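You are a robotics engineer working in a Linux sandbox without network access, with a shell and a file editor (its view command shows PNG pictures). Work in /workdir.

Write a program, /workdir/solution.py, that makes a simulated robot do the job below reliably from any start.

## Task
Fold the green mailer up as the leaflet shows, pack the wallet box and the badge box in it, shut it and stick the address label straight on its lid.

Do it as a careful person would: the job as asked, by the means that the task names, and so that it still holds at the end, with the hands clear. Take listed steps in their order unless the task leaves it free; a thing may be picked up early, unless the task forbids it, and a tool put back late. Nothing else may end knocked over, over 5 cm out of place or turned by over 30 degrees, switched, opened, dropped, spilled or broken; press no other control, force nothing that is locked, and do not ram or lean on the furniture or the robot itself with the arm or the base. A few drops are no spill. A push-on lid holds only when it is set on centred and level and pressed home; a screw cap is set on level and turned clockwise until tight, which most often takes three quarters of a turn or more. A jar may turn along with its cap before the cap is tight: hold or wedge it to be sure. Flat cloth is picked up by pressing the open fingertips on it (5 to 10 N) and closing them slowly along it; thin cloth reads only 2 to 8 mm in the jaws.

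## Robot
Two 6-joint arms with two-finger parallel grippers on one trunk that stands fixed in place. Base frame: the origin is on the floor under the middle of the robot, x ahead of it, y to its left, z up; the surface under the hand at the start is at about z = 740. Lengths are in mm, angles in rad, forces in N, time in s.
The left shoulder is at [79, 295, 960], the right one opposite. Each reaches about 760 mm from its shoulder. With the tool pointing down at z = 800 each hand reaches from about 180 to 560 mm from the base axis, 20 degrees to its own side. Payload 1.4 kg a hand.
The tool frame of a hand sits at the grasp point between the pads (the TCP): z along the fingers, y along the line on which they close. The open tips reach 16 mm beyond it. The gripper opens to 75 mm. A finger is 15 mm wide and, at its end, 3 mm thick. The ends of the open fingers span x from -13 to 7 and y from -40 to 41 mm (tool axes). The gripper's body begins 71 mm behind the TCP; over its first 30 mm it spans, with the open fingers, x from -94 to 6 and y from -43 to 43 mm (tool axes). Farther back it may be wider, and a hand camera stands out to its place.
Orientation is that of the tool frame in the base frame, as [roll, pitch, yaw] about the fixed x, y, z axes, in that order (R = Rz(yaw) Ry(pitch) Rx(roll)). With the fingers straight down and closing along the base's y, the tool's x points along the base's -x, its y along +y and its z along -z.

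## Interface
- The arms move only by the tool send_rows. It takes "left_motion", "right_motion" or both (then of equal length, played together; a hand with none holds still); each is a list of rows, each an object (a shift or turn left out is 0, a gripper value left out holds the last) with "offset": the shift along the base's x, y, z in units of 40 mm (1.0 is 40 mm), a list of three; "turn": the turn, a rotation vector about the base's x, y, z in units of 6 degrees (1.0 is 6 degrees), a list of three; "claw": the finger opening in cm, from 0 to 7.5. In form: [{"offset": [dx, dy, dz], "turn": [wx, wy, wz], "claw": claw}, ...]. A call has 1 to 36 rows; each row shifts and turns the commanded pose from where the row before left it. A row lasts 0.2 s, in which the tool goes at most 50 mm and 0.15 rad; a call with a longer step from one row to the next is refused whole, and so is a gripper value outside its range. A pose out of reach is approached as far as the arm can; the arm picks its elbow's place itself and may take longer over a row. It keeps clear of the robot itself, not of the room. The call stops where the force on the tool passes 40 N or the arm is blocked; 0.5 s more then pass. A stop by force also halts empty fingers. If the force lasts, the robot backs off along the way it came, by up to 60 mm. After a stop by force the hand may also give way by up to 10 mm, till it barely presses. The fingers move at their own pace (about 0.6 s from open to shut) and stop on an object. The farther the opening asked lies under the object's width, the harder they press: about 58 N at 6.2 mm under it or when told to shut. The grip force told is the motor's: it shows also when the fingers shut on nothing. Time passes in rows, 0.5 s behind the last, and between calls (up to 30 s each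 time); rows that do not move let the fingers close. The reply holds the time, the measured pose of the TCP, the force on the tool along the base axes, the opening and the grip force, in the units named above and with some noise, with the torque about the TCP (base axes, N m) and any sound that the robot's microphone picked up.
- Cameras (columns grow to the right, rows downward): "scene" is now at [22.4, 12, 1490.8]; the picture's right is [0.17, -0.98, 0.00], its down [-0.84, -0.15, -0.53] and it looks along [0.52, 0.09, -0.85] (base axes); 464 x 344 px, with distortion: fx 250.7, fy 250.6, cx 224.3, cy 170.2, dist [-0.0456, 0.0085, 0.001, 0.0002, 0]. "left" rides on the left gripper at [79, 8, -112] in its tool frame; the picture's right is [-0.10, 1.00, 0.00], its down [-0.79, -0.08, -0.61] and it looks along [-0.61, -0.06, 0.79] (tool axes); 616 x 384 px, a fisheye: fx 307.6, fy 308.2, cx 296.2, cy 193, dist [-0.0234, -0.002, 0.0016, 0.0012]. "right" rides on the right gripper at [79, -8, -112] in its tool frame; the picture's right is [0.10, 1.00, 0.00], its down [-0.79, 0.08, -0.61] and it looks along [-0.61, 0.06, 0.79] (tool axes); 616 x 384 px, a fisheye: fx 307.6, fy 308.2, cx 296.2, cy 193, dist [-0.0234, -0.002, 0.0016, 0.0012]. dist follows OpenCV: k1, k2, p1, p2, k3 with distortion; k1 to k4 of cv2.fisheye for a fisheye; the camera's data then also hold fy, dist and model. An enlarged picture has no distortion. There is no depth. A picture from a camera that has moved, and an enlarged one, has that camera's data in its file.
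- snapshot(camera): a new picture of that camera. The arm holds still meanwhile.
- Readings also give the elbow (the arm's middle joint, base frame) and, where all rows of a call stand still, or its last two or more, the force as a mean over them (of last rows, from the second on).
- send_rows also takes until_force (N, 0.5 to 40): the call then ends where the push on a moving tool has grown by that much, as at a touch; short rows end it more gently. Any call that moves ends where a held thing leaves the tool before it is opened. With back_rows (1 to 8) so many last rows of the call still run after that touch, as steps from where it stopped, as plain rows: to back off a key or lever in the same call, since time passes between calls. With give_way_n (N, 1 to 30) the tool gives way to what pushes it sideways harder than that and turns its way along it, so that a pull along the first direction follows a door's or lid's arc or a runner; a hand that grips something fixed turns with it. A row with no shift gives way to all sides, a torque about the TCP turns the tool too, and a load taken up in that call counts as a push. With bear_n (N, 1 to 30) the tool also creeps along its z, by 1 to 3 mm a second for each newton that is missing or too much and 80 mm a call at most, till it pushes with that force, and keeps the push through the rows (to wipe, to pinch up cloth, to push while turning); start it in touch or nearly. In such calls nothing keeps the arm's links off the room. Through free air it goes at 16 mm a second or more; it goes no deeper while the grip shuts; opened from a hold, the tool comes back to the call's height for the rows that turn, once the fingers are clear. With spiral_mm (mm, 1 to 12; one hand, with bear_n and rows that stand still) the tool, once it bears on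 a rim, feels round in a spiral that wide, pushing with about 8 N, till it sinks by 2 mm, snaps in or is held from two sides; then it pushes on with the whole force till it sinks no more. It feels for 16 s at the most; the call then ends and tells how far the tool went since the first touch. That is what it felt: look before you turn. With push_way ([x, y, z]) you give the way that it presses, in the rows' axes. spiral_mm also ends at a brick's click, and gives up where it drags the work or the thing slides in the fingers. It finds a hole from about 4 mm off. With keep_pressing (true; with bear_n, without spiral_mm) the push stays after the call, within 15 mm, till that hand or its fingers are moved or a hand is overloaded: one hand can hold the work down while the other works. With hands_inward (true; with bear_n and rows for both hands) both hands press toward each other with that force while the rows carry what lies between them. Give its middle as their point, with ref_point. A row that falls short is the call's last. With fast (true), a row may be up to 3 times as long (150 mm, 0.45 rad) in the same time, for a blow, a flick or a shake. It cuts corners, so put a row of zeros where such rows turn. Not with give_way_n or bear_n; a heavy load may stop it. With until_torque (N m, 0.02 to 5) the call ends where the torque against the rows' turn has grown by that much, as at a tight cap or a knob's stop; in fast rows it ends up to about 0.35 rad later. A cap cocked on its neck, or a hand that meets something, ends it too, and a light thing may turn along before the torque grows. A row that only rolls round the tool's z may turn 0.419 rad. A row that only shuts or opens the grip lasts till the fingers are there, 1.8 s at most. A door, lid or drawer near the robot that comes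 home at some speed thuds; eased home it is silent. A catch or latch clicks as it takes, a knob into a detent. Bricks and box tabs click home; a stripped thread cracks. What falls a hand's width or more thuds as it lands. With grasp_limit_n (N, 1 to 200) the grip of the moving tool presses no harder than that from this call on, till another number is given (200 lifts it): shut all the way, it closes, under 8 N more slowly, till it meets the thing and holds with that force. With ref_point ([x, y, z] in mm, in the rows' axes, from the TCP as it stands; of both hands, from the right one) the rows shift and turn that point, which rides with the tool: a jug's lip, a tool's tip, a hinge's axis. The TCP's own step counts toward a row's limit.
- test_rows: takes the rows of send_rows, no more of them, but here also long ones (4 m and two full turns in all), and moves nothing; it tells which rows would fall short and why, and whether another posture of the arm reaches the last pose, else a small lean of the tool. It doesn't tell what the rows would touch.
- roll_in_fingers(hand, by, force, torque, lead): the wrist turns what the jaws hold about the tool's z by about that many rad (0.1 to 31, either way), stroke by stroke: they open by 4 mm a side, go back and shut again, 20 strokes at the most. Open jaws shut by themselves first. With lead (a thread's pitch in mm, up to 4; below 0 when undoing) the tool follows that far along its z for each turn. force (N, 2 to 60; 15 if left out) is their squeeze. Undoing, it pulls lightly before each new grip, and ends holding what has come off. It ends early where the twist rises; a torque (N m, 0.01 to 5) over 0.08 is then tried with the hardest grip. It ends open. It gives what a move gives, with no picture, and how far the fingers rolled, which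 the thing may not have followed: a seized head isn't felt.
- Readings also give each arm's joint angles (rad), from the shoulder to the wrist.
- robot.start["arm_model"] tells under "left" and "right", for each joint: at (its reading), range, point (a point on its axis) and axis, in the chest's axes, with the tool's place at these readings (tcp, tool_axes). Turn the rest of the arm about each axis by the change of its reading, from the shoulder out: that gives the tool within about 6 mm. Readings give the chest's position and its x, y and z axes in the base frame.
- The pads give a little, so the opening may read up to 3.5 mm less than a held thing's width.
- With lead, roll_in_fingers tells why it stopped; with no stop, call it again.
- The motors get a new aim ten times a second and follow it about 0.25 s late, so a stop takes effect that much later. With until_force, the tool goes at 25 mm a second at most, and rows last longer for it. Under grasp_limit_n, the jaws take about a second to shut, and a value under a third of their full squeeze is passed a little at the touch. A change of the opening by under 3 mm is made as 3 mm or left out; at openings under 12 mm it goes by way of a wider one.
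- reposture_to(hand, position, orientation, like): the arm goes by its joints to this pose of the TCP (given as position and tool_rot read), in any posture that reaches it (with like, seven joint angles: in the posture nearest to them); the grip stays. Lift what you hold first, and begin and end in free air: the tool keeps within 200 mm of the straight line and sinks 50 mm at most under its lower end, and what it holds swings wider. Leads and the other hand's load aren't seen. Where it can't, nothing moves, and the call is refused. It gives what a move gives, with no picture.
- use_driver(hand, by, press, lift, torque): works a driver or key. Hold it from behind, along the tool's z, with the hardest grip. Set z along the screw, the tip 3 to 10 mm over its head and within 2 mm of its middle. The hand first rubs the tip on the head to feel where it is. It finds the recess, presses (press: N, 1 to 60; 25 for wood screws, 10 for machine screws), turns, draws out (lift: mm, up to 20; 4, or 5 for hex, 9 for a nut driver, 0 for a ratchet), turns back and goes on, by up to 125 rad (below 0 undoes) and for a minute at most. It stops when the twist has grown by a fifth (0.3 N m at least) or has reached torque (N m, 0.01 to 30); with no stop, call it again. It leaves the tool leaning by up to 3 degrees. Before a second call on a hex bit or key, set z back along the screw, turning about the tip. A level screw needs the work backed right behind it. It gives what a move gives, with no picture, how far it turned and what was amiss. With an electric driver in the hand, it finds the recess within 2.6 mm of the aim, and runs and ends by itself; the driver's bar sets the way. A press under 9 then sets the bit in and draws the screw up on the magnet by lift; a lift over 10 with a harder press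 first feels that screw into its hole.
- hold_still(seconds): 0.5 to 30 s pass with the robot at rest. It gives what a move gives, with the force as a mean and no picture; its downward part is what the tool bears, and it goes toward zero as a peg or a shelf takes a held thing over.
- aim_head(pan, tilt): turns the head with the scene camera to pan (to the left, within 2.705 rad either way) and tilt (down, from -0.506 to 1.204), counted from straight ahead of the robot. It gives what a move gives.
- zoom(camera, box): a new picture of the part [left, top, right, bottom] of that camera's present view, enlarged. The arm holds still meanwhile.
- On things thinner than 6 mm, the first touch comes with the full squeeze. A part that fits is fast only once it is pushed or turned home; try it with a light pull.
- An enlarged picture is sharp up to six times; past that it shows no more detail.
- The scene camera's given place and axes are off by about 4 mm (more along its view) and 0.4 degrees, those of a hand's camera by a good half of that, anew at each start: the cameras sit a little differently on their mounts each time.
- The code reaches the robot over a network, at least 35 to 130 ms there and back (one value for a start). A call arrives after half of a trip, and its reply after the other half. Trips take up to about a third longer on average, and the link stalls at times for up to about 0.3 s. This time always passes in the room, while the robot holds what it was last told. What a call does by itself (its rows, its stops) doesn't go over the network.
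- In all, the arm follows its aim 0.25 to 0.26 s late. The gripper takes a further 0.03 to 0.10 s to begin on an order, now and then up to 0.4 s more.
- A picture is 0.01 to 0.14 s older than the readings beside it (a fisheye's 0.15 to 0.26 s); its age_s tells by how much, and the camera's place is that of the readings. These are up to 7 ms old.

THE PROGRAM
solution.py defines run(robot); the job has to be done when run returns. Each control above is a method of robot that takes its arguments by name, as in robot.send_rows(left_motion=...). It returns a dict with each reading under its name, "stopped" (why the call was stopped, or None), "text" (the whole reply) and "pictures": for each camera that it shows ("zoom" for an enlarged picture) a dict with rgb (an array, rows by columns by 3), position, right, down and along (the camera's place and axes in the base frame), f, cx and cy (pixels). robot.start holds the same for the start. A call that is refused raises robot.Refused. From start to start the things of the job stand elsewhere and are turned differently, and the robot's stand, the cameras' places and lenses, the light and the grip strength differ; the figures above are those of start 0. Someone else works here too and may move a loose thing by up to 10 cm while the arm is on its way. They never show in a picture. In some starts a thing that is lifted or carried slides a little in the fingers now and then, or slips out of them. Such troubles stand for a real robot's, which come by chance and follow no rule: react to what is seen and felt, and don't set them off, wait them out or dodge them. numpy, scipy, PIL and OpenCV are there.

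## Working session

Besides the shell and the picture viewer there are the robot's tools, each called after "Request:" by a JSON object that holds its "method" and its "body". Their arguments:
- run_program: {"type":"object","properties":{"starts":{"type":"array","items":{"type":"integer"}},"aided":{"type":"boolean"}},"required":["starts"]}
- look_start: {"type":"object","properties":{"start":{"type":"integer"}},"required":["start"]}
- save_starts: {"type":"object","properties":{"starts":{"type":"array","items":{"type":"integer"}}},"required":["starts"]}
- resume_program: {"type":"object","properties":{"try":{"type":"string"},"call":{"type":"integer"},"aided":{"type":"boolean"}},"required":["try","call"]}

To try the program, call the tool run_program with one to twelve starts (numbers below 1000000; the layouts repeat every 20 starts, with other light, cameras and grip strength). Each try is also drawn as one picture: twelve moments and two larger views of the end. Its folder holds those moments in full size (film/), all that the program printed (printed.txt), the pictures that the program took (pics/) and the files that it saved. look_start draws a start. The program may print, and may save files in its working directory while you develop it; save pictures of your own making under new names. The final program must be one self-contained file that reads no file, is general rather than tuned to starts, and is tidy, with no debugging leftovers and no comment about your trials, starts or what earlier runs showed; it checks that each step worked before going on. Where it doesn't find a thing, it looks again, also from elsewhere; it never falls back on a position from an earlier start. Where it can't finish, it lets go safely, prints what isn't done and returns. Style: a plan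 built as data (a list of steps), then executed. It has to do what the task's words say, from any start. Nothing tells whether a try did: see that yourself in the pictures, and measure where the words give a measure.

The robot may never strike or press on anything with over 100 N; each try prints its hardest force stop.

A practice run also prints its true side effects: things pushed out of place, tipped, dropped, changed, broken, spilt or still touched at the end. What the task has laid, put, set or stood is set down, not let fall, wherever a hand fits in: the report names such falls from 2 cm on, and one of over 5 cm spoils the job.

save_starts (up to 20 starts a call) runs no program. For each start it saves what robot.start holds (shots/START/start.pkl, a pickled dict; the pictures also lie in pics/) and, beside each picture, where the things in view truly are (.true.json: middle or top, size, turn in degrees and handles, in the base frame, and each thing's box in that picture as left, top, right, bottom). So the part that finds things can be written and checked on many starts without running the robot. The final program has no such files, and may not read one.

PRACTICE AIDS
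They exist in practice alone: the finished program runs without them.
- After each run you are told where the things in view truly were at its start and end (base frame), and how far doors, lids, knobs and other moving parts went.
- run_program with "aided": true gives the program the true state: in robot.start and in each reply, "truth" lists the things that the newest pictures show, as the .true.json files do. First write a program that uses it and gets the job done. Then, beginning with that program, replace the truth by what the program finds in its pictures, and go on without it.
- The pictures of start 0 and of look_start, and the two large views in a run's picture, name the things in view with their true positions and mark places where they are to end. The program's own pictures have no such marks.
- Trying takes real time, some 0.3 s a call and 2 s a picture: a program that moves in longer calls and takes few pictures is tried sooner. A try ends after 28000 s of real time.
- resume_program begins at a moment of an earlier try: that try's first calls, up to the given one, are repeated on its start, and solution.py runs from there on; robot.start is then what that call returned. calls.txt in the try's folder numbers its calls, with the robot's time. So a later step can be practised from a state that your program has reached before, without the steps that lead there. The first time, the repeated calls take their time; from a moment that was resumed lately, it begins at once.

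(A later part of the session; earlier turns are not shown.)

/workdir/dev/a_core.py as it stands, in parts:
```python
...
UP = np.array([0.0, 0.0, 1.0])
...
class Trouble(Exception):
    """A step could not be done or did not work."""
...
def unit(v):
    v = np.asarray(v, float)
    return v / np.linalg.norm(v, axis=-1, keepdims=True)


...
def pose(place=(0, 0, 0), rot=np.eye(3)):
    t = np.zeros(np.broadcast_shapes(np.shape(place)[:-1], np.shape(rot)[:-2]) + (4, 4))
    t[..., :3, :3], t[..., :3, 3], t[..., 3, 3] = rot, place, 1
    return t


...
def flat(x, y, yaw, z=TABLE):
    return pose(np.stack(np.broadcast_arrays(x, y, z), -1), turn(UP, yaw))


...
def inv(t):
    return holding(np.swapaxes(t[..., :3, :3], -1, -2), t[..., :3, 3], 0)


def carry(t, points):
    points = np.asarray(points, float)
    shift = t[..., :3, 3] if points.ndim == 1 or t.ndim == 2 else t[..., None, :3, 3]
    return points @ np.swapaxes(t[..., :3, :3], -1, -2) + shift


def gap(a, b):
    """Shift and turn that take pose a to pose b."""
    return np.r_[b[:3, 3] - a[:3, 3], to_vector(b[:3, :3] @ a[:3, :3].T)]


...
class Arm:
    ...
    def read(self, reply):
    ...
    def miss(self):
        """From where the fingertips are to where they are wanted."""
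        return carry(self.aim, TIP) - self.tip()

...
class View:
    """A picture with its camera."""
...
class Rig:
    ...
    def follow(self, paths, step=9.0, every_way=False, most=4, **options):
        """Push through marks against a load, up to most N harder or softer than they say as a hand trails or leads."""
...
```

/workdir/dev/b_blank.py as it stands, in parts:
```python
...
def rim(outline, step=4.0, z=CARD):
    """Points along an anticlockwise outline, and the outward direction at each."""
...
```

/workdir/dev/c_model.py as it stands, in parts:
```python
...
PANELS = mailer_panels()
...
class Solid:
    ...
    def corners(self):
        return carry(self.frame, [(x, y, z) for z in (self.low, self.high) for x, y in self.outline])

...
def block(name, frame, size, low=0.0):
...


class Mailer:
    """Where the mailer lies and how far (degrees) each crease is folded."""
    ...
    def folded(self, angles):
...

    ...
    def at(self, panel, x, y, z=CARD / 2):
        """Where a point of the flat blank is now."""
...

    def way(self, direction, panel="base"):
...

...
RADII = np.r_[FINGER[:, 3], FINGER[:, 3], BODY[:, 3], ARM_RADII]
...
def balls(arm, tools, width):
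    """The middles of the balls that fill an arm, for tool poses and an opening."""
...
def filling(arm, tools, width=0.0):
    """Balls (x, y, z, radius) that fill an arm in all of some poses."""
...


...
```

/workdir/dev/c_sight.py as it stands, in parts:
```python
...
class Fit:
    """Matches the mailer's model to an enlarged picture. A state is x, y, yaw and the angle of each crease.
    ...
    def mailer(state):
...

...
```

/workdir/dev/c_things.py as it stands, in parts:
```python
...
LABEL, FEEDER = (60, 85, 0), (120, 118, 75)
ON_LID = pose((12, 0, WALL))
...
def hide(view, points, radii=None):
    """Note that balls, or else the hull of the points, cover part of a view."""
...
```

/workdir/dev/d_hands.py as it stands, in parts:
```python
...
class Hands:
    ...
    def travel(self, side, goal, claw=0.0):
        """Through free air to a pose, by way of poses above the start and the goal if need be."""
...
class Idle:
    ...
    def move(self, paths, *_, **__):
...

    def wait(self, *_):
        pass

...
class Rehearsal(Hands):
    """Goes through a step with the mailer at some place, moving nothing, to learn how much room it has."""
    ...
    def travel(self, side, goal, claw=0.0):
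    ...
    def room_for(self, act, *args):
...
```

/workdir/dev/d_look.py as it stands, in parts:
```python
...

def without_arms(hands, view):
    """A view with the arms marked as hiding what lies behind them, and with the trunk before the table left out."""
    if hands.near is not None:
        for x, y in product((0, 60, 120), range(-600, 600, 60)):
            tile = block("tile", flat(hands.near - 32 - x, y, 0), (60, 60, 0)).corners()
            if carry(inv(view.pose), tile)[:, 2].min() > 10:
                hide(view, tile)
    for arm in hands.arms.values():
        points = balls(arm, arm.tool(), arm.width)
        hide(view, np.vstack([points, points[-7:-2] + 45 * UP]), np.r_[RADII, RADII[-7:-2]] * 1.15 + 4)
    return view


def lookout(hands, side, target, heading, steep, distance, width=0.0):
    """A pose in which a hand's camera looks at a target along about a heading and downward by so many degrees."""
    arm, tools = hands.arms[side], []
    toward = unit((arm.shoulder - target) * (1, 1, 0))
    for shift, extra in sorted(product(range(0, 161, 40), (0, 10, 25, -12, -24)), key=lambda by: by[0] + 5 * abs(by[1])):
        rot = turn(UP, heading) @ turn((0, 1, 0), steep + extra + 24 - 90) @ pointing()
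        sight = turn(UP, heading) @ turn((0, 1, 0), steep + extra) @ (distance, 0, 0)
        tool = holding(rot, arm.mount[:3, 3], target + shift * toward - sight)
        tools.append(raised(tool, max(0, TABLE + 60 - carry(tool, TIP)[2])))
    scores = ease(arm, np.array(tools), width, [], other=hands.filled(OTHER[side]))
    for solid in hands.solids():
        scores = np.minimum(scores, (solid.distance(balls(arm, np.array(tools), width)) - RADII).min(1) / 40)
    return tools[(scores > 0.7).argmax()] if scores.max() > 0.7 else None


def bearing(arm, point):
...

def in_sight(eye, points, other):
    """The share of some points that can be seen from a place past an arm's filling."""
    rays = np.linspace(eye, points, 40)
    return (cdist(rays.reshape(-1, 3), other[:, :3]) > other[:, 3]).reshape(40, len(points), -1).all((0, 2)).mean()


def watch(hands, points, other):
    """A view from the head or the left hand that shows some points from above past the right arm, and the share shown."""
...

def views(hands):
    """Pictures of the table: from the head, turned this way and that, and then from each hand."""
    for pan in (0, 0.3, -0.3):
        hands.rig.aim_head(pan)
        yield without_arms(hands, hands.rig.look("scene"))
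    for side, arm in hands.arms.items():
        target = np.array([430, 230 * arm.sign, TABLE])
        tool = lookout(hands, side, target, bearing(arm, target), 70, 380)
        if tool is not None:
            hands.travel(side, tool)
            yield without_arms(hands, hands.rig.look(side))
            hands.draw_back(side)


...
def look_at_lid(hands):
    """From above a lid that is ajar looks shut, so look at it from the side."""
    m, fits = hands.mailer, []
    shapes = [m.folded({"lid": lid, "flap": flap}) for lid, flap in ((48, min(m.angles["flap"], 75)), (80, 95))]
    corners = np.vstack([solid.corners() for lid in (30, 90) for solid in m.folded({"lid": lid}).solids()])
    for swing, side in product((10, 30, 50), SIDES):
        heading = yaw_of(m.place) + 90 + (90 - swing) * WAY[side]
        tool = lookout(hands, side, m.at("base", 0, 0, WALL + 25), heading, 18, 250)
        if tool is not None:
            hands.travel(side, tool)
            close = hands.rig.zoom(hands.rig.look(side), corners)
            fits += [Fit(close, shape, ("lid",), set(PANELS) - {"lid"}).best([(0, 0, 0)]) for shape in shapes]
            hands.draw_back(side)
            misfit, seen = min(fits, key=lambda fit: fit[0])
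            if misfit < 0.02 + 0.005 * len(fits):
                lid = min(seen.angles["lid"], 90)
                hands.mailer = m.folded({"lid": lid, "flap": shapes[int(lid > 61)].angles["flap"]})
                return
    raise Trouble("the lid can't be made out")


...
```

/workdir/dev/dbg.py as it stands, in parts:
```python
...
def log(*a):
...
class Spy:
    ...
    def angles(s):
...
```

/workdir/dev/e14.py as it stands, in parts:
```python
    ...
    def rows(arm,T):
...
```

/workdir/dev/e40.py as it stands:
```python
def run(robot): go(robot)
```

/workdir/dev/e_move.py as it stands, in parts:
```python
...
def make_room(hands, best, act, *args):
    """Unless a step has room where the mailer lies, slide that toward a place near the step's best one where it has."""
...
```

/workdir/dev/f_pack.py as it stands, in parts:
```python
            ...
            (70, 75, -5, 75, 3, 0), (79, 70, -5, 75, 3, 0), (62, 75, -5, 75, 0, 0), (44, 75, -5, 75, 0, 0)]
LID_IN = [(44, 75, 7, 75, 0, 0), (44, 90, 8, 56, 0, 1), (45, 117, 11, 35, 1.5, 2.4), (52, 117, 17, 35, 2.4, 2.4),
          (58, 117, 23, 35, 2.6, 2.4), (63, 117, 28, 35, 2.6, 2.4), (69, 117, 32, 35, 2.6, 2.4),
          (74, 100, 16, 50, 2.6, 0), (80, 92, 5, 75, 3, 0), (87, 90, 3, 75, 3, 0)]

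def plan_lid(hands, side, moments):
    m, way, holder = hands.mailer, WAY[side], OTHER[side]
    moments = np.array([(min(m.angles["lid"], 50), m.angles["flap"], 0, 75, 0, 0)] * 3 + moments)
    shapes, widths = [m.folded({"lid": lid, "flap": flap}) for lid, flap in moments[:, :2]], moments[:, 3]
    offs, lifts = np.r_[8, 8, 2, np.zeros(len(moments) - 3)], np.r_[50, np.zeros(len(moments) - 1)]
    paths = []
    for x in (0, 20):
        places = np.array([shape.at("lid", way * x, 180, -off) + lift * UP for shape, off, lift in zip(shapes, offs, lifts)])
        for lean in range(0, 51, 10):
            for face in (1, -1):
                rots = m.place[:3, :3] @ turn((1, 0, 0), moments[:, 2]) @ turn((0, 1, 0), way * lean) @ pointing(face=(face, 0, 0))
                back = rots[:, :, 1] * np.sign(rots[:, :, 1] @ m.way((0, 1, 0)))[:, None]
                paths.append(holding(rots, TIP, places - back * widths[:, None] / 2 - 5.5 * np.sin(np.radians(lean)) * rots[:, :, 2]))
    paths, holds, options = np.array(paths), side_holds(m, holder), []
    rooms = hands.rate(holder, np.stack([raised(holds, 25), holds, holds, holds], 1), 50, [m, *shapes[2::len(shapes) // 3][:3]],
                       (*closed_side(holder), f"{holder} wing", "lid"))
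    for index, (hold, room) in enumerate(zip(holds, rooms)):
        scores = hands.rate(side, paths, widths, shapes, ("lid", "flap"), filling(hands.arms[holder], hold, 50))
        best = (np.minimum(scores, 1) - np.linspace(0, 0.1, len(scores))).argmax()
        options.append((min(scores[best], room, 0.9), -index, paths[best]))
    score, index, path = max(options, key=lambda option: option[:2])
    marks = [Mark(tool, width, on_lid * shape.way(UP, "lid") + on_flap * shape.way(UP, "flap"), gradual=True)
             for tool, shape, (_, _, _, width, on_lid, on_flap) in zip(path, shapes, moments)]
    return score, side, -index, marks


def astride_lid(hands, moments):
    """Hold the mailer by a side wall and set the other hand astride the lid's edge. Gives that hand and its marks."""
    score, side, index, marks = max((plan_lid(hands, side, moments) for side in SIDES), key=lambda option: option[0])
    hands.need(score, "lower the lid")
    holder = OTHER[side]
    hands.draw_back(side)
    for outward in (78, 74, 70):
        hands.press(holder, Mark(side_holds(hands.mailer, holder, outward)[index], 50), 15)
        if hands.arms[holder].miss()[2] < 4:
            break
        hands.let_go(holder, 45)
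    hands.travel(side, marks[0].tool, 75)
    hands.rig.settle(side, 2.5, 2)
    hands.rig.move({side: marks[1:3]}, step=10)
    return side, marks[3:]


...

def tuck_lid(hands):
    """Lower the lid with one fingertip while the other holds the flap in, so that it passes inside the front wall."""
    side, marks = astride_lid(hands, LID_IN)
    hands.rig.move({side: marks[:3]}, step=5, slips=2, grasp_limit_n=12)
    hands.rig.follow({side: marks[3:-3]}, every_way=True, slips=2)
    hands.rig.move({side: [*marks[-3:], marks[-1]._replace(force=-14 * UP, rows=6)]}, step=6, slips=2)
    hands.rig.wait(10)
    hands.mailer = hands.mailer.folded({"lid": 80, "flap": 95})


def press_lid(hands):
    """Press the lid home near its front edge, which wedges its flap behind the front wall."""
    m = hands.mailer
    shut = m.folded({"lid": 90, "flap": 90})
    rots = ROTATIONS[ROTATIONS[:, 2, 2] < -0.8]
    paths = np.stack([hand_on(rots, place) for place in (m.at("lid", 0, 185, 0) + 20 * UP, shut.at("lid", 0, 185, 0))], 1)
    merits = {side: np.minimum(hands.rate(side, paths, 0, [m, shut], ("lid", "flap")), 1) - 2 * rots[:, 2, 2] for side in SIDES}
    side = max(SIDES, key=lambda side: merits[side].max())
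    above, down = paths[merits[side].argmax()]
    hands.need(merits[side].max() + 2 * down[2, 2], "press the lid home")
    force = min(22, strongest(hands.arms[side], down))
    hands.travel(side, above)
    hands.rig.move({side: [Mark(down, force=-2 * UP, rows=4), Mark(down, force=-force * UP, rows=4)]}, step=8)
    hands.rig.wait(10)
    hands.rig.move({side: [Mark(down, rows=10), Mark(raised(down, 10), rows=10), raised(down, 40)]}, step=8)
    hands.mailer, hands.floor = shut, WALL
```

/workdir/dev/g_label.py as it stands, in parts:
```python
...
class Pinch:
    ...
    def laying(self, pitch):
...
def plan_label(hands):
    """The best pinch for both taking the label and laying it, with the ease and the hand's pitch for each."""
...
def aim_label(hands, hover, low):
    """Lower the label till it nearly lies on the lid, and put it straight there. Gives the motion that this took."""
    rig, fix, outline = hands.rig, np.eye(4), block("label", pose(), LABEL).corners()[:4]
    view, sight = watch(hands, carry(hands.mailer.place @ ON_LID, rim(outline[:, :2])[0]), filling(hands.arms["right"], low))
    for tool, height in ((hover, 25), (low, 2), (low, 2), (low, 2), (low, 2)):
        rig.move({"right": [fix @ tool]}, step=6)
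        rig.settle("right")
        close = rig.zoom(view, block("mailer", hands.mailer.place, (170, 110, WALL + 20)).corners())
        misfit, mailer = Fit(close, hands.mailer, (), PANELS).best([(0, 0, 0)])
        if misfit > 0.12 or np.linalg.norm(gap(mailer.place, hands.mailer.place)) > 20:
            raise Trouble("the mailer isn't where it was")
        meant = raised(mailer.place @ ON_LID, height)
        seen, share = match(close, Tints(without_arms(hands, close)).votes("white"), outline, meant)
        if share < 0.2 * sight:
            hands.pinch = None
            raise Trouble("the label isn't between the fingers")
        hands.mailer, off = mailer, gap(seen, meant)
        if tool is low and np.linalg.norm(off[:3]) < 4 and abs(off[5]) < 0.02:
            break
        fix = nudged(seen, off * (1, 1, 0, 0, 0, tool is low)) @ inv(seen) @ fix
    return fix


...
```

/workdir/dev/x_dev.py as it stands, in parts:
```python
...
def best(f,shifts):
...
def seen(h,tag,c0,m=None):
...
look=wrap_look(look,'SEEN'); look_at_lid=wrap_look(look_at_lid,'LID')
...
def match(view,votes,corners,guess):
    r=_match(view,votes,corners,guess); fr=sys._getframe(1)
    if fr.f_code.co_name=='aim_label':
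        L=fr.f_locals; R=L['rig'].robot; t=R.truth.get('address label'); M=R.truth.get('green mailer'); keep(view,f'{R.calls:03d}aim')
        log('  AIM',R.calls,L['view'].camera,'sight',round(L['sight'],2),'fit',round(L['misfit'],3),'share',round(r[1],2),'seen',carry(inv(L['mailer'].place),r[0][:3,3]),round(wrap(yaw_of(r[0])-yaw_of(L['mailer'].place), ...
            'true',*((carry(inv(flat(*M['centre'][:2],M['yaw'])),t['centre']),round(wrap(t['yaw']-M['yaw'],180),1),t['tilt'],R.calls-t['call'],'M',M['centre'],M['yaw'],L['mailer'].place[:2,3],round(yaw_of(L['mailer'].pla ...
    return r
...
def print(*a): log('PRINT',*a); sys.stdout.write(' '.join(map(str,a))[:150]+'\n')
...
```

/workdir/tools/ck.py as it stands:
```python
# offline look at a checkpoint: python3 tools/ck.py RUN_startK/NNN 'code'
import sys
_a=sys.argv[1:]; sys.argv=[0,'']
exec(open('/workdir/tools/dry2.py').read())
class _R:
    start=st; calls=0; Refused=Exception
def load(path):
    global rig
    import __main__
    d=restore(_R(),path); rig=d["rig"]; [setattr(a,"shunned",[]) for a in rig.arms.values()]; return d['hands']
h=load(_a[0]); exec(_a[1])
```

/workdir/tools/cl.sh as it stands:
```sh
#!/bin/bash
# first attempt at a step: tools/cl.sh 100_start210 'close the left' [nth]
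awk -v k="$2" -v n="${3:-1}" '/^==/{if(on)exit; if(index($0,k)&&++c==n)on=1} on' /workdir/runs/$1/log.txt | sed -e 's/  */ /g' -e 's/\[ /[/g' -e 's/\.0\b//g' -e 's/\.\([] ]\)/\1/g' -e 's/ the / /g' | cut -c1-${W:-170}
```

```bash
cd /workdir; cat > /tmp/tk2.py <<'E'
import sys,glob,re,numpy as np
for run in ('110','111'):
  for d in sorted(glob.glob(f'/workdir/runs/{run}_start*')):
    S={}; on=False; rows=[]
    def flush():
        if rows:
            sel=[r for r in rows if r[0]<=38]
            print(d[-3:],' '.join(f'{w}:{L}/{F} r{rho:.0f} a{a:.0f}|' for w,L,F,rho,a in (sel[:1]+sel[len(sel)//2:len(sel)//2+1]+sel[-1:] if sel else rows[:1]+rows[-1:])))
    for l in open(d+'/log.txt'):
        if l.startswith('=='):
            flush(); rows=[]; on='tuck the flap' in l
        m=re.match(r'(\d+) (\w+) ([lr]) (\S+) m(\S+) f(\S+) w(\d+)(.*)',l)
        if m:
            for k,v in re.findall(r'(\w+)=(-?\d+)',m[8]): S[k]=int(v)
            if on and m[2]=='astri': side=m[3]
            elif on and m[2]=='follo' and m[3]==side:
                x,y,z=map(int,m[4].split(',')); rows.append((int(m[7]),S['L'],S['TF'],np.hypot(y-51.5,z-59.5),np.degrees(np.arctan2(51.5-y,z-59.5))))
    flush()
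E
python3 /tmp/tk2.py; sed -n 62,110p dev/c_model.py
```

```text
403 35:54/116 r81 a62| 35:68/105 r85 a72| 35:66/115 r81 a72|
404 34:55/110 r81 a60| 34:59/112 r82 a66| 35:67/110 r81 a73|
407 50:24/115 r71 a44| 50:40/114 r74 a63|
408 35:59/104 r85 a64| 35:64/104 r86 a70| 35:71/107 r82 a76|
409 35:53/115 r82 a60| 35:56/114 r83 a63| 35:65/113 r83 a72|
412 38:52/115 r79 a59| 35:58/115 r81 a64| 35:67/114 r81 a73|
415 35:52/112 r82 a59| 35:62/110 r83 a70| 35:67/110 r84 a74|
417 33:50/126 r76 a58| 34:50/126 r78 a60| 33:64/120 r82 a73|
419 35:47/128 r76 a55| 35:52/124 r79 a59| 35:67/120 r81 a74|
500 38:54/119 r80 a61| 35:54/119 r83 a61| 35:68/115 r83 a74|
501 35:55/122 r77 a63| 35:67/104 r84 a72| 35:68/114 r79 a74|
502 50:29/116 r75 a44| 50:45/114 r78 a64|
502 50:32/116 r77 a47| 50:47/115 r79 a66|
502 36:76/55 r78 a59| 36:77/55 r81 a64| 36:85/55 r82 a73|
502 36:75/55 r80 a59| 36:78/55 r81 a66| 36:85/55 r81 a72|
504 33:55/109 r76 a58| 34:58/105 r82 a64| 33:72/103 r80 a77|
505 36:58/116 r78 a65| 35:61/95 r83 a64| 35:69/91 r85 a73|
505 37:68/79 r83 a63| 34:78/79 r83 a74| 34:82/67 r87 a87|
505 37:65/69 r79 a65| 36:63/72 r83 a63| 37:71/75 r79 a73|
505 37:72/82 r83 a75| 35:68/92 r85 a73| 35:73/80 r79 a76|
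506 36:71/74 r96 a74| 36:64/95 r85 a65| 36:71/90 r86 a74|
506 37:69/89 r83 a71| 34:69/91 r84 a72| 34:73/88 r79 a74|
506 36:73/74 r84 a70| 34:71/84 r81 a73| 34:71/87 r81 a74|
506 35:63/96 r84 a65| 35:60/100 r84 a65| 35:61/101 r85 a67|
510 36:47/124 r75 a57| 34:51/121 r79 a60| 34:64/117 r81 a72|
511 47:25/121 r71 a43| 47:41/120 r74 a61|
511 38:60/99 r83 a68| 35:62/92 r82 a64| 35:69/91 r81 a72|
511 37:64/92 r83 a67| 34:62/98 r85 a65| 34:63/97 r85 a68|
511 35:60/108 r80 a65| 35:61/103 r84 a66| 35:76/105 r80 a81|
513 34:52/121 r80 a60| 34:57/117 r81 a65| 34:65/116 r82 a73|
514 38:51/116 r79 a60| 36:60/116 r81 a68| 36:65/116 r81 a72|
516 38:52/125 r74 a59| 33:62/123 r81 a69| 34:67/117 r84 a73|
518 34:85/93 r93 a87| 34:78/98 r85 a64| 34:89/90 r82 a77|


class Mailer:
    """Where the mailer lies and how far (degrees) each crease is folded."""

    def __init__(self, place, angles=None):
        self.place, self.angles = place, {name: 0.0 for name in PANELS} | (angles or {})
        self.frames = {None: place}
        for name, (parent, _, at, out) in PANELS.items():
            self.frames[name] = self.frames[parent] @ about(at, np.cross(out, UP), self.angles[name])

    def folded(self, angles):
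        return Mailer(self.place, self.angles | angles)

    def moved(self, place):
        return Mailer(place, self.angles)

    def at(self, panel, x, y, z=CARD / 2):
        """Where a point of the flat blank is now."""
        return carry(self.frames[panel], (x, y, z))

    def way(self, direction, panel="base"):
        return np.asarray(direction, float) @ self.frames[panel][:3, :3].T

    def solids(self):
        return [Solid(name, self.frames[name], outline, 0, CARD) for name, (_, outline, _, _) in PANELS.items()]


# ---------------------------------------------------------------- keeping clear

def hand_balls():
    """Balls (x, y, z, radius) in the tool frame that fill one shut finger, and those that fill the rest of a hand."""
    finger = []
    for z in (15, 8, 0, -9, -20, -32, -45):
        radius = np.interp(z, (-45, -5, 16), (11, 3, 1.25))
        low, high = np.interp(z, (-45, -20, 16), (-70, -38, -4)) + 1.4 * radius, 7 - radius
        finger += [(x, radius, z, radius) for x in np.linspace(low, high, int((high - low) / 14) + 2)]
    body = [(x, y, -72, 17) for x in (-9, -44, -78) for y in (-28, 0, 28)]
    body += [(-44, 0, -105, 31), (-44, 0, -135, 31), (-44, 0, -166, 36), (8, 0, -122, 10), (32, 0, -122, 10),
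             (56, 0, -122, 10), (84, 0, -121, 22)]
    return np.array(finger), np.array(body, float)


FINGER, BODY = hand_balls()
FINGERS = 2 * len(FINGER)
ARM_RADII = np.array([35, 40, 36, 36, 38, 48, 42, 42])
RADII = np.r_[FINGER[:, 3], FINGER[:, 3], BODY[:, 3], ARM_RADII]
# The gap wanted around each ball: small near the fingertips, which are meant to touch things.
WANTED = np.r_[np.tile(0.2 * np.linalg.norm(FINGER[:, :3] - TIP, axis=1), 2).clip(0, 10),
```

```bash
cd /workdir; tools/cl.sh 111_start505 'bend the lid' 1 | cut -c1-130;  tools/cl.sh 111_start505 'bend the lid' 2 | cut -c1-130; for i in 1 2 3 4; do tools/cl.sh 110_start415 'bend the lid' $i | cut -c1-130 | grep -vE 'settl|need|clear'; done; tools/cl.sh 111_start504 'bend the lid' 1 | cut -c1-130
```

```text
== 510 bend lid down t0 cpu250
 need lower lid 0.9
512 bear l -84,-3,58 m1,3,3 f1,0,-14 w50 LOW=90 M=[403,105,741]-82 RLW=92
514 settl r 20,27,182 m2,-2,1 f0,0,0 w75 
515 settl r 24,20,172 m-2,5,11 f0,0,1 w75 
516 astri r 25,15,120 m-2,3,13 f1,0,2 w75 L=1 RWT=94
517 bend_ r 21,-23,102 m1,-29,-19 f-3,-2,-8 w75 L=38 TF=82
519 bend_ r 26,-27,164 m-4,-4,5 f1,-1,2 w75 BW=91 L=18 TF=72
PRINT Trying to bend lid down: a wing stands on its side wall.
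520 clear r 56,-24,195 m-1,0,4 f1,0,1 w75 
522 clear l -98,-5,100 m-2,2,-1 f-1,0,1 w72 BW=90 LOW=89 M=[402,104,741]-82
SEEN L=23(19) [396 106] -82 [402, 104, 741] -82 fit 21,20
LID [396 106] -82 [402, 104, 741] -82 fit 26,28
== 528 bend lid down t1846 cpu259
 need lower lid 0.9
530 bear l -83,-3,58 m0,3,3 f1,1,-15 w50 LOW=90
532 astri r 23,-8,123 m0,2,7 f1,0,1 w75 L=20 M=[403,104,741]-82 RWT=94
533 bend_ r 26,-52,74 m-3,1,8 f0,-1,-1 w75 L=82 M=[402,104,741]-82 TF=68
535 bend_ r 23,-31,163 m1,1,5 f2,0,2 w75 BW=91 L=50 M=[403,104,741]-82 TF=65
537 clear l -91,-3,103 m-3,0,-1 f-1,0,1 w50 BW=90 LOW=89
SEEN L=69(50) [394 105] -82 [403, 104, 741] -82 fit 28,37
LID L=51 [394 105] -82 [403, 104, 741] -82 fit 30,41,26,36
== 531 bend lid down t0 cpu238
533 bear r 89,-3,54 m-6,3,7 f-2,1,-15 w50 RBE=89 RFE=89 RLW=89 ROW=89 TF=74
536 bear r 79,-4,58 m-1,4,3 f-2,1,-15 w50 ROW=90
538 astri l -6,15,129 m4,0,4 f0,0,1 w75 LWT=92
539 bend_ l -1,-21,104 m-2,-31,-21 f5,-1,-10 w75 L=37 LLW=87 TF=87
541 bend_ l -7,-31,166 m4,0,2 f0,0,1 w75 BW=91 L=20 LLW=86 M=[421,11,741]-90 TF=74
SEEN L=24? [415 11] -90 [421, 11, 741] -90 fit 22,21
LID [415 11] -90 [421, 11, 741] -90 fit 28,29
== 549 bend lid down t2046 cpu249
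551 bear r 83,-5,56 m0,5,6 f-1,1,-14 w50 
554 bear r 81,-3,57 m-3,3,4 f-2,1,-14 w50 ROW=90
557 bear r 77,-4,58 m-2,4,3 f-2,1,-15 w50 M=[421,13,741]-89
560 astri l -3,-5,129 m1,0,1 f1,0,-1 w75 L=19 LWT=92
561 bend_ l -3,-30,107 m1,-22,-24 f8,0,-14 w75 L=44 LLW=87 RFE=89 TF=75
563 bend_ l -6,-30,164 m3,-1,4 f0,0,1 w75 BW=91 L=25 LLW=86 RFE=90 TF=74
SEEN L=29? LW=89 [415 13] -90 [421, 13, 741] -89 fit 13,18
LID [415 13] -90 [421, 13, 741] -89 fit 26,26
== 571 bend lid down t2128 cpu261
573 bear r 87,-5,54 m-4,5,7 f-1,1,-14 w50 
576 bear r 80,-4,57 m-1,4,4 f-2,1,-14 w50 ROW=90
579 astri l -1,-13,123 m-1,0,4 f0,0,0 w75 L=24 LWT=92 TF=75
580 bend_ l 1,-25,105 m-4,-26,-23 f7,0,-12 w75 L=41 LLW=87 RFE=89 TF=82
582 bend_ l 0,-29,162 m-2,-1,7 f0,0,1 w75 BW=91 L=25 LLW=86 TF=74
SEEN [415 14] -90 [421, 13, 741] -89 fit 10,17
LID [415 14] -90 [421, 13, 741] -89 fit 24,23
== 590 bend lid down t2204 cpu272
592 bear r 86,-5,54 m-3,5,7 f-1,1,-14 w50 
595 bear r 82,-5,56 m-3,5,5 f-2,1,-14 w50 
598 bear r 77,-3,58 m-2,3,3 f-2,1,-14 w50 M=[422,16,741]-89 ROW=90
600 astri l -4,-12,128 m2,-1,-1 f1,0,-1 w75 LWT=92
601 bend_ l -4,-45,85 m1,-6,-2 f2,-1,-4 w75 L=73 LLW=88
603 bend_ l -3,-30,168 m0,-1,0 f-1,0,2 w75 BW=91 L=45 LLW=87
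SEEN L=69? [413 16] -90 [422, 16, 741] -89 fit 23,37
LID L=46 [413 16] -90 [422, 16, 741] -89 fit 20,35
== 611 bend lid down t0 cpu391
 need lower lid 0.9
613 bear l -89,-4,53 m6,4,8 f1,1,-14 w50 
616 bear l -80,-5,56 m0,5,5 f2,1,-14 w50 M=[393,9,741]-93
619 bear l -75,-4,58 m0,4,3 f2,1,-15 w50 
621 settl r 20,28,183 m2,-3,0 f0,0,0 w75 M=[394,9,741]-93
622 settl r 25,21,179 m-3,4,3 f0,0,0 w75 
623 astri r 24,20,131 m-2,-1,2 f1,0,1 w75 RWT=94
624 bend_ r 20,-40,91 m2,-12,-8 f-2,-1,-5 w75 L=61 LLW=109 M=[392,8,741]-94
626 bend_ r 27,-34,164 m-4,3,4 f1,0,1 w75 BW=91 L=36 LLW=97
628 clear l -91,-6,99 m0,3,0 f0,0,1 w50 BW=90 LLW=95
SEEN L=66? LW=90(95) RW=90(94) [388 6] -94 [392, 8, 741] -94 fit 23,34
LID L=41(36) F=75(79) [388 6] -94 [392, 8, 741] -94 fit 25,43
```

```bash
cd /workdir; cat > /tmp/t2.py <<'E'
import glob
fs=['/workdir/runs/111_start504/696aim','/workdir/runs/111_start510/495aim','/workdir/runs/111_start514/564aim','/workdir/runs/111_start514/571aim','/workdir/runs/111_start511/660aim','/workdir/runs/111_start511/675aim','/workdir/runs/111_start500/588aim','/workdir/runs/111_start500/596aim']
for i,f in enumerate(fs):
    d=pickle.load(open(f+'.view','rb')); im=d['rgb'][:,:,::-1].copy()
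    c,_=cv2.findContours(d['hidden'],cv2.RETR_LIST,cv2.CHAIN_APPROX_NONE); cv2.drawContours(im,c,-1,(0,0,255),1)
    cv2.imwrite(f'/tmp/a{i}_{f[-10:-7]}.png',cv2.resize(im,(464,344)))
E
cd /tmp; rm -f /tmp/a?_*.png; python3 /workdir/tools/ck.py 111_start504/682 "$(cat /tmp/t2.py)"; python3 /workdir/tools/mont.py /tmp/m.png 4 0.8 /tmp/a?_*.png
```

```text
(no output)
```

View /tmp/m.png

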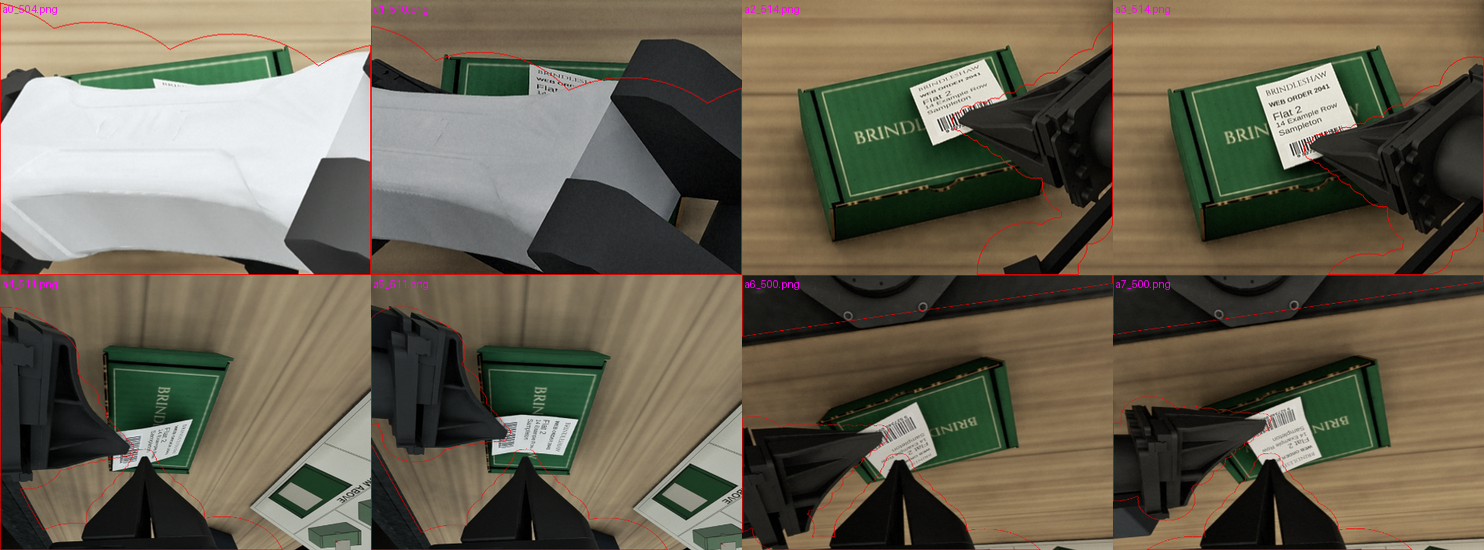

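```bash
cd /workdir; for s in 501 506; do tools/cl.sh 111_start$s 'crease the front' 1 | cut -c1-120 | head -24; done;  tools/cl.sh 111_start510 'right back ear' 1 | cut -c1-120 | head -12; sed -n '/^def crease/,/^def lift_edge/p' dev/e_fold.py
```

```text
== 68 crease front wall t0 cpu16
 DRAG to [335 20] -80
 need slide mailer 1.38
 need slide mailer 1.41
70 bear l -116,-29,2 m1,4,1 f1,0,-7 w0 M=[314,115,742]-77
72 bear r 114,-29,1 m1,4,3 f0,0,-7 w0 
73 pull l -20,-18,2 m5,0,1 f4,0,-7 w0 M=[336,36,742]-78
73 pull r 217,-27,1 m-2,-4,2 f3,0,-2 w0 
74 follo l -20,-18,2 m5,0,1 f4,0,-7 w0 
74 follo r 217,-27,1 m-2,-4,2 f3,0,-2 w0 
75 follo l -20,-18,2 m4,0,1 f4,0,-7 w0 
75 follo r 217,-28,1 m-3,-4,3 f3,0,-2 w0 
76 follo l -13,-15,3 m-3,-3,0 f3,0,-5 w0 M=[337,35,742]-78
76 follo r 218,-29,1 m-4,-2,2 f2,0,-2 w0 
77 follo l -12,-15,3 m-3,-3,0 f3,0,-5 w0 
77 follo r 218,-30,1 m-4,-2,2 f2,-1,-1 w0 
SEEN LFE=3 [334 38] -78 [337, 35, 742] -78 fit 3
 need get under front wall 1.25
84 set_d l 29,-81,16 m1,-1,1 f0,0,-1 w75 
85 set_d l 24,-83,6 m6,1,3 f2,0,-20 w74 M=[337,35,741]-78
86 catch l 23,-71,3 m7,-5,4 f1,0,-17 w47 M=[336,35,741]-78
 ! 87 ['stopped in row 11 (left hand): force on tool passed its limit at 40 N (the readings are from after stop); comman
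87 catch l 25,-77,5 m0,0,0 f0,0,0 w60 M=[337,35,742]-78
PRINT Trying to crease front wall: a move was stopped in row 11 (left hand): force on tool passed its limit at 40 N (the
== 90 crease front wall t0 cpu25
 need get under front wall 1.25
92 set_d l -29,-84,15 m-1,2,0 f0,0,0 w75 
93 set_d l -32,-83,4 m2,1,3 f1,1,-19 w74 M=[367,-3,741]-54
94 catch l -32,-70,1 m2,-7,4 f1,1,-19 w45 M=[367,-4,741]-54
95 catch l -32,-78,0 m2,1,4 f1,1,-19 w65 M=[368,-3,741]-54
96 catch l -31,-78,0 m1,2,3 f1,1,-19 w64 
97 roll_ l -31,-72,9 m1,-3,5 f1,1,-17 w58 FW=3
99 roll_ l -32,-82,12 m2,0,3 f0,0,1 w75 M=[368,-3,742]-54
100 set_d l -32,-84,12 m2,1,3 f0,0,1 w75 
101 settl l -32,-83,13 m2,0,2 f0,0,2 w75 
102 settl l -31,-83,14 m1,1,1 f0,0,2 w75 
103 set_d l -27,-81,4 m-3,-2,3 f1,1,-17 w74 M=[368,-3,741]-54
104 catch l -26,-78,1 m-4,0,3 f1,1,-17 w62 M=[369,-2,742]-54
105 catch l -26,-78,0 m-4,0,3 f1,1,-16 w62 
 ! 106 ['stopped in row 20 (left hand): force on tool passed its limit at 40 N (the readings are from after stop); comma
106 roll_ l -28,-69,20 m0,0,0 f0,0,0 w48 FW=2 LOW=0 M=[374,0,742]-54
PRINT Trying to crease front wall: a move was stopped in row 20 (left hand): force on tool passed its limit at 40 N (the
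107 clear l -27,-37,44 m-1,-6,13 f0,1,4 w70 M=[379,3,742]-55
SEEN LWT=3 [374 3] -55 [379, 3, 742] -55 fit 2
== 189 fold right back ear in t0 cpu100
 DRAG to [365 -30] -105
 need slide mailer 1.25
 need slide mailer 1.01
191 bear l -118,-27,3 m3,2,1 f1,0,-8 w0 M=[411,67,742]-66
193 bear r 114,-25,2 m1,0,1 f-1,0,-8 w0 RBE=-1
 ! 194 ['stopped in row 18 (right hand): force on tool passed its limit at 40 N (the readings are from after stop); comm
194 pull l -62,-33,4 m0,0,0 f0,0,0 w0 M=[392,7,742]-83
194 pull r 148,-141,-1 m0,0,0 f0,0,0 w0 
PRINT Trying to fold right back ear in: a move was stopped in row 18 (right hand): force on tool passed its limit at 40 
195 clear l -65,-27,47 m-1,0,1 f-1,0,2 w22 LLW=-0 M=[391,8,742]-83
197 clear r 153,-138,44 m-3,3,0 f0,0,1 w22 BW=69 RBE=-1
def crease_path(way, roll):
    return [Mark(way.tool(-BEHIND, CARD + up, r, 70), 70) for up, r in ((30, 6), (0, -2), (0, roll / 2), (0, roll), (30, roll))]


def crease(hands, side, way, roll, spare):
    """Press behind the crease with one fingertip, feel for the panel's edge with the other and roll it up.

    A first short stroke lifts the edge off the table. The jaws are to span the panel and so much to spare."""
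    rig, arm, behind = hands.rig, hands.arms[side], BEHIND
    wide, tight = min(way.reach + 18, 75), way.reach - 12

    def set_at(tilt, width, claw=None, rows=1, force=20):
        tool = way.tool(-behind, CARD, tilt, width)
        return Mark(tool, claw, -min(force, strongest(arm, tool)) * UP - 0.1 * force * way.out, rows)

    def set_down():
        rig.move({side: [way.tool(-behind, CARD + 8, 6, wide)]}, step=12)
        rig.settle(side, 2.5, 2)
        rig.move({side: [set_at(6, wide, rows=2, force=3), set_at(6, wide, rows=4)]}, step=8)

    def catches(tilt):
        rig.move({side: [set_at(tilt + 2, wide, wide, 3), set_at(tilt, wide, rows=2),
                         set_at(tilt, way.reach + 5, tight, 9)]}, slips=1, grasp_limit_n=5)
        return arm.width > tight + 3

    def roll_up(tilt, angle, seconds):
        rig.move({side: [set_at(r, arm.width) for r in np.linspace(tilt, angle, 5)]}, step=7, slips=1, grasp_limit_n=6)
        kept = arm.width > tight + 5
        rig.wait(seconds if kept else 0.5)
        rig.move({side: [Mark(arm.aim, 75, 0.6 * arm.wanted), set_at(angle, 75, rows=2, force=0)]
                  + [Mark(way.tool(-behind, CARD + 8, r, wide), wide) for r in np.linspace(angle, 6, 4)]}, step=15, slips=1)
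        return kept

    hands.travel(side, way.tool(-behind, CARD + 28, 6, wide), wide)
    tilt = 3.5
    for angle, seconds in ((20, 2), (roll, 9), (roll, 9)):
        set_down()
        tilt = next((tilt for tilt in np.arange(tilt, -6, -1.5) if catches(tilt)), None)
        if tilt is None or not catches(tilt - 2):
            raise Trouble("the fingertip doesn't find the edge of the card")
        astray = arm.width - way.reach - spare
        if roll_up(tilt - 2, angle, seconds) and angle == roll:
            return
        behind -= np.clip(0.8 * astray, -4, 4)
        tilt -= angle == roll


def lift_edge(hands, panel, stations, roll, spare=4):
```

```bash
cd /workdir; grep -n "^def filling" -A10 dev/c_model.py; python3 - <<'E'
p='dev/d_look.py'; s=open(p).read()
old=s[s.index("def without_arms"):s.index("def lookout")]
new='''def cover(arm, tool, width):
    """The places and radii of balls that hide at least what an arm does."""
    points = balls(arm, tool, width)
    return np.vstack([points, points[-7:-2] + 45 * UP]), np.r_[RADII, RADII[-7:-2]] * 1.15 + 4


def without_arms(hands, view):
    """A view with the arms marked as hiding what lies behind them, and with the trunk before the table left out."""
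    if hands.near is not None:
        for x, y in product((0, 60, 120), range(-600, 600, 60)):
            tile = block("tile", flat(hands.near - 32 - x, y, 0), (60, 60, 0)).corners()
            if carry(inv(view.pose), tile)[:, 2].min() > 10:
                hide(view, tile)
    for arm in hands.arms.values():
        hide(view, *cover(arm, arm.tool(), arm.width))
    return view


'''
s=s.replace(old,new)
old=s[s.index("def in_sight"):s.index("def views")]
new='''def watch(hands, points, right):
    """A view from the head or the left hand that shows some points from above, past the right hand in some pose."""
    arm, middle, scene = hands.arms["left"], points.mean(0), hands.rig.scene
    places, radii = cover(hands.arms["right"], right, 0)

    def merit(eye):
        clear = cdist(np.linspace(eye, points, 40).reshape(-1, 3), places) > radii
        return clear.reshape(40, len(points), -1).all((0, 2)).mean() + 0.5 * unit(eye - middle)[2]

    tools = [lookout(hands, "left", middle, bearing(arm, middle) + swing, steep, 250, 75)
             for steep in (85, 65) for swing in (0, -40, 40)]
    eyes = [(scene.pose[:3, 3], None)] + [(carry(tool, arm.mount[:3, 3]), tool) for tool in tools if tool is not None]
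    tool = max(eyes, key=lambda eye: merit(eye[0]))[1]
    if tool is None:
        return scene
    hands.travel("left", tool, 75)
    return hands.rig.look("left")


'''
s=s.replace(old,new)
s=s.replace('''    shapes = [m.folded({"lid": lid, "flap": flap}) for lid, flap in ((48, min(m.angles["flap"], 75)), (80, 95))]
''','''    shapes = [m.folded({"lid": lid, "flap": flap}) for lid, flap in ((46, 74), (53, 58), (80, 95))]
''')
s=s.replace('''            if misfit < 0.02 + 0.005 * len(fits):
                lid = min(seen.angles["lid"], 90)
                hands.mailer = m.folded({"lid": lid, "flap": shapes[int(lid > 61)].angles["flap"]})
''','''            if misfit < 0.02 + 0.01 * len(fits) / len(shapes):
                lid, flap = min(seen.angles["lid"], 90), seen.angles["flap"]
                hands.mailer = m.folded({"lid": lid, "flap": 95 if lid > 61 else min(flap, 74)})
''')
open(p,'w').write(s)

p='dev/g_label.py'; s=open(p).read()
s=s.replace('''    view, sight = watch(hands, carry(hands.mailer.place @ ON_LID, rim(outline[:, :2])[0]), filling(hands.arms["right"], low))
''','''    view = watch(hands, carry(hands.mailer.place @ ON_LID, rim(outline[:, :2])[0]), low)
''')
s=s.replace('''        if share < 0.2 * sight:
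            hands.pinch = None
            raise Trouble("the label isn't between the fingers")
        hands.mailer, off = mailer, gap(seen, meant)
''','''        if share < -0.15:
            hands.pinch = None
            raise Trouble("the label isn't between the fingers")
        hands.mailer, off = mailer, gap(seen, meant) * (share > 0.2)
''')
open(p,'w').write(s)

p='dev/x_dev.py'; s=open(p).read()
s=s.replace("'sight',round(L['sight'],2),","")
open(p,'w').write(s)

p='dev/f_pack.py'; s=open(p).read()
old=s[s.index("LID_IN = ["):s.index("def plan_lid")]
new='''LID_IN = [(45, 117, 11, 30, 1.5, 2.4), (52, 117, 17, 30, 2.4, 2.4), (58, 117, 23, 30, 2.6, 2.4),
          (63, 117, 28, 30, 2.6, 2.4), (69, 117, 32, 30, 2.6, 2.4),
          (74, 100, 14, 50, 2.6, 0), (80, 92, 5, 75, 3, 0), (87, 90, 3, 75, 3, 0)]


'''
s=s.replace(old,new)
s=s.replace('''        places = np.array([shape.at("lid", way * x, 180, -off) + lift * UP for shape, off, lift in zip(shapes, offs, lifts)])
''','''        places = np.array([shape.at("lid", way * x, y, -off) + lift * UP for shape, off, lift in zip(shapes, offs, lifts)])
''')
s=s.replace('''    paths = []
    for x in (0, 20):
''','''    paths, y = [], 180 + 0.35 * np.clip(72 - m.angles["flap"], 0, 15)
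    for x in (0, 20):
''')
s=s.replace('''    for outward in (78, 74, 70):''','''    for outward in (78, 74, 71):''').replace("if hands.arms[holder].miss()[2] < 4:","if hands.arms[holder].miss()[2] < 6:")
old=s[s.index("def tuck_lid"):s.index("def press_lid")]
new='''def tuck_lid(hands):
    """Lower the lid with one fingertip while the other holds the flap in, so that it passes inside the front wall."""
    m, rig = hands.mailer, hands.rig
    lid, flap = np.clip(m.angles["lid"], 44, 52), min(m.angles["flap"], 75)
    side, marks = astride_lid(hands, [*np.linspace((lid, flap, 37 - 0.4 * flap, 75, 0, 0), LID_IN[0], 6), *LID_IN])
    arm = hands.arms[side]

    def on_lid(mark, closing=0):
        """The jaws close at their own pace, or stop on the wings: the hand keeps the back fingertip on the lid."""
        back = mark.tool[:3, 1] * np.sign(mark.tool[:3, 1] @ m.way((0, 1, 0)))
        return mark._replace(tool=pose(back * min(mark.claw + closing - arm.width, 0) / 2) @ mark.tool, gradual=False)

    for mark in marks[:7]:
        rig.move({side: [on_lid(mark, 4)._replace(rows=4)]}, slips=2, grasp_limit_n=14)
    rig.follow({side: map(on_lid, marks[7:-3])}, every_way=True, slips=2)
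    if arm.miss()[2] < -9:
        raise Trouble("the lid doesn't come down")
    rig.move({side: [*marks[-3:], marks[-1]._replace(force=-14 * UP, rows=6)]}, step=6, slips=2)
    rig.wait(10)
    hands.mailer = m.folded({"lid": 80, "flap": 95})


'''
s=s.replace(old,new)
open(p,'w').write(s)
E
tools/b.sh e40.py; grep -n "in_sight\|sight" dev/[d-h]_*.py | head
```

```text
130:def filling(arm, tools, width=0.0):
131-    """Balls (x, y, z, radius) that fill an arm in all of some poses."""
132-    points = balls(arm, tools, width)[..., COARSE, :].reshape(-1, 3)
133-    return np.c_[points, np.resize(SHY[COARSE], len(points))]
134-
135-
136-def ease(arm, tools, width, solids, touched=(), tips=False, other=None):
137-    """How easily an arm takes tool poses: 1 where joints and gaps have the room wanted, below 0 where they lack it.
138-
139-    The fingers may meet the solids named in touched, and with tips their ends may meet anything.
140-    other is the other arm's filling."""
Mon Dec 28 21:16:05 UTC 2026
dev/d_look.py:29:        sight = turn(UP, heading) @ turn((0, 1, 0), steep + extra) @ (distance, 0, 0)
dev/d_look.py:30:        tool = holding(rot, arm.mount[:3, 3], target + shift * toward - sight)
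dev/d_look.py:218:# Each sighting: how far the camera is swung round the blank, how steeply it looks down, and from how far.
dev/d_look.py:227:    from_head = sight_blank(close, hands.mailer.place, 2)
```

```bash
cd /workdir; cat > /tmp/t3.py <<'E'
import glob,re,os
for d in sorted(glob.glob('/workdir/runs/111_start5*')):
    for f in sorted(glob.glob(d+'/*LID.view')):
        D=pickle.load(open(f,'rb')); v=View.__new__(View); v.__dict__.update(D); place,ang=D['mailer']
        if ang['lid']>70: continue
        m=Mailer(place,ang); out=[]
        for lid,flap in ((46,74),(53,58),(80,95)):
            mis,s=Fit(v,m.folded({'lid':lid,'flap':flap}),('lid',),set(PANELS)-{'lid'}).best([(0,0,0)]); out.append((round(mis*1000),round(s.angles['lid']),flap))
        builtins.print(d[-3:],os.path.basename(f)[:3],min(out),[o[0] for o in out],flush=True)
E
cd /tmp; time python3 /workdir/tools/ck.py 111_start504/682 "$(cat /tmp/t3.py)"
```

```text
500 540 (16, 50, 74) [16, 30, 27]
501 491 (14, 50, 74) [14, 33, 23]
502 590 (16, 51, 58) [18, 16, 31]
502 628 (15, 51, 58) [16, 15, 30]
502 666 (17, 54, 58) [24, 17, 28]
502 700 (19, 54, 58) [25, 19, 29]
502 733 (18, 54, 58) [24, 18, 29]
504 634 (25, 41, 74) [25, 45, 43]
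505 528 (26, 22, 74) [26, 28, 28]
505 547 (24, 56, 58) [27, 24, 36]
505 579 (25, 55, 58) [32, 25, 38]
505 614 (29, 56, 58) [39, 29, 43]
505 648 (34, 57, 58) [44, 34, 38]
505 684 (28, 56, 58) [36, 28, 39]
506 509 (13, 46, 74) [13, 23, 29]
506 549 (14, 55, 58) [26, 14, 28]
506 586 (31, 57, 58) [40, 31, 46]
506 625 (31, 57, 58) [40, 31, 47]
506 660 (27, 57, 58) [37, 27, 43]
510 445 (10, 46, 74) [10, 25, 27]
511 485 (17, 47, 74) [17, 28, 29]
511 524 (27, 56, 58) [34, 27, 42]
511 564 (27, 56, 58) [34, 27, 40]
511 599 (17, 57, 58) [32, 17, 27]
513 553 (14, 49, 74) [14, 20, 26]
514 517 (8, 48, 74) [8, 22, 16]
516 444 (30, 49, 74) [30, 46, 40]
518 516 (10, 49, 74) [10, 29, 20]
real	3m59.326s
user	3m58.663s
sys	0m0.669s
```

```bash
cd /tmp; cat > /tmp/t4.py <<'E'
for ck in ('111_start504/682','111_start510/481','111_start513/590','111_start514/552','111_start500/576'):
    h=load(ck); r=Rehearsal(h,h.mailer.place); make_room(r,(410,10,-90),lay_label); h.mailer=r.mailer
    score,pinch,pick,lay=plan_label(h); low=(h.mailer.place@ON_LID@pinch.laying(lay))[2]
    r=Rehearsal(h,h.mailer.place); r.rig.look=lambda c:c
    v=watch(r,carry(h.mailer.place@ON_LID,rim(block("label",pose(),LABEL).corners()[:4,:2])[0]),low)
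    builtins.print(ck,h.mailer.place[:2,3],pinch.slant,lay,v if isinstance(v,str) else 'scene',carry(r.arms['left'].aim,r.arms['left'].mount[:3,3]))
h=load('111_start505/579'); h.mailer=h.mailer.folded({'lid':53,'flap':58}); builtins.print(Rehearsal(h,h.mailer.place).room_for(tuck_lid))
h=load('111_start505/547'); builtins.print(Rehearsal(h,h.mailer.place).room_for(tuck_lid))
E
time python3 /workdir/tools/ck.py 111_start504/682 "$(cat /tmp/t4.py)"
```

```text
111_start504/682 [390.4   5. ] -30 36 left [ 378.7   97.9 1030.6]
111_start510/481 [407.4   4.1] -30 28 left [ 389.2  112.  1022.7]
111_start513/590 [353.1 -42.9] 75 28 left [ 330.1   81.7 1030.6]
111_start514/552 [429.4 -51.4] 30 28 scene [ 187.4  463.  1088.2]
111_start500/576 [368.6  28.4] 60 28 left [ 332.2  116.1 1043.1]
0.9
0.9
real	0m6.338s
user	0m6.462s
sys	0m0.053s
```

```bash
cd /workdir; ls runs/111_start516/film | tail -5; python3 - <<'E'
from PIL import Image
im=Image.open('/workdir/runs/111_start516/film.png'); print(im.size)
E
ls runs/111_start516/*LID.png runs/111_start511/*LID.png | tail -12; python3 tools/mont.py /tmp/m.png 3 0.9 $(for s in 500 501 511 513 514 518; do ls runs/111_start$s/*LID.png | tail -1; done)
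```

```text
07_916s.png
08_1176s.png
09_1454s.png
10_1948s.png
11_1996s.png
(1280, 1000)
runs/111_start511/485LID.png
runs/111_start511/524LID.png
runs/111_start511/564LID.png
runs/111_start511/599LID.png
runs/111_start511/635LID.png
runs/111_start511/645LID.png
runs/111_start511/710LID.png
runs/111_start516/444LID.png
runs/111_start516/473LID.png
runs/111_start516/483LID.png
runs/111_start516/537LID.png
```

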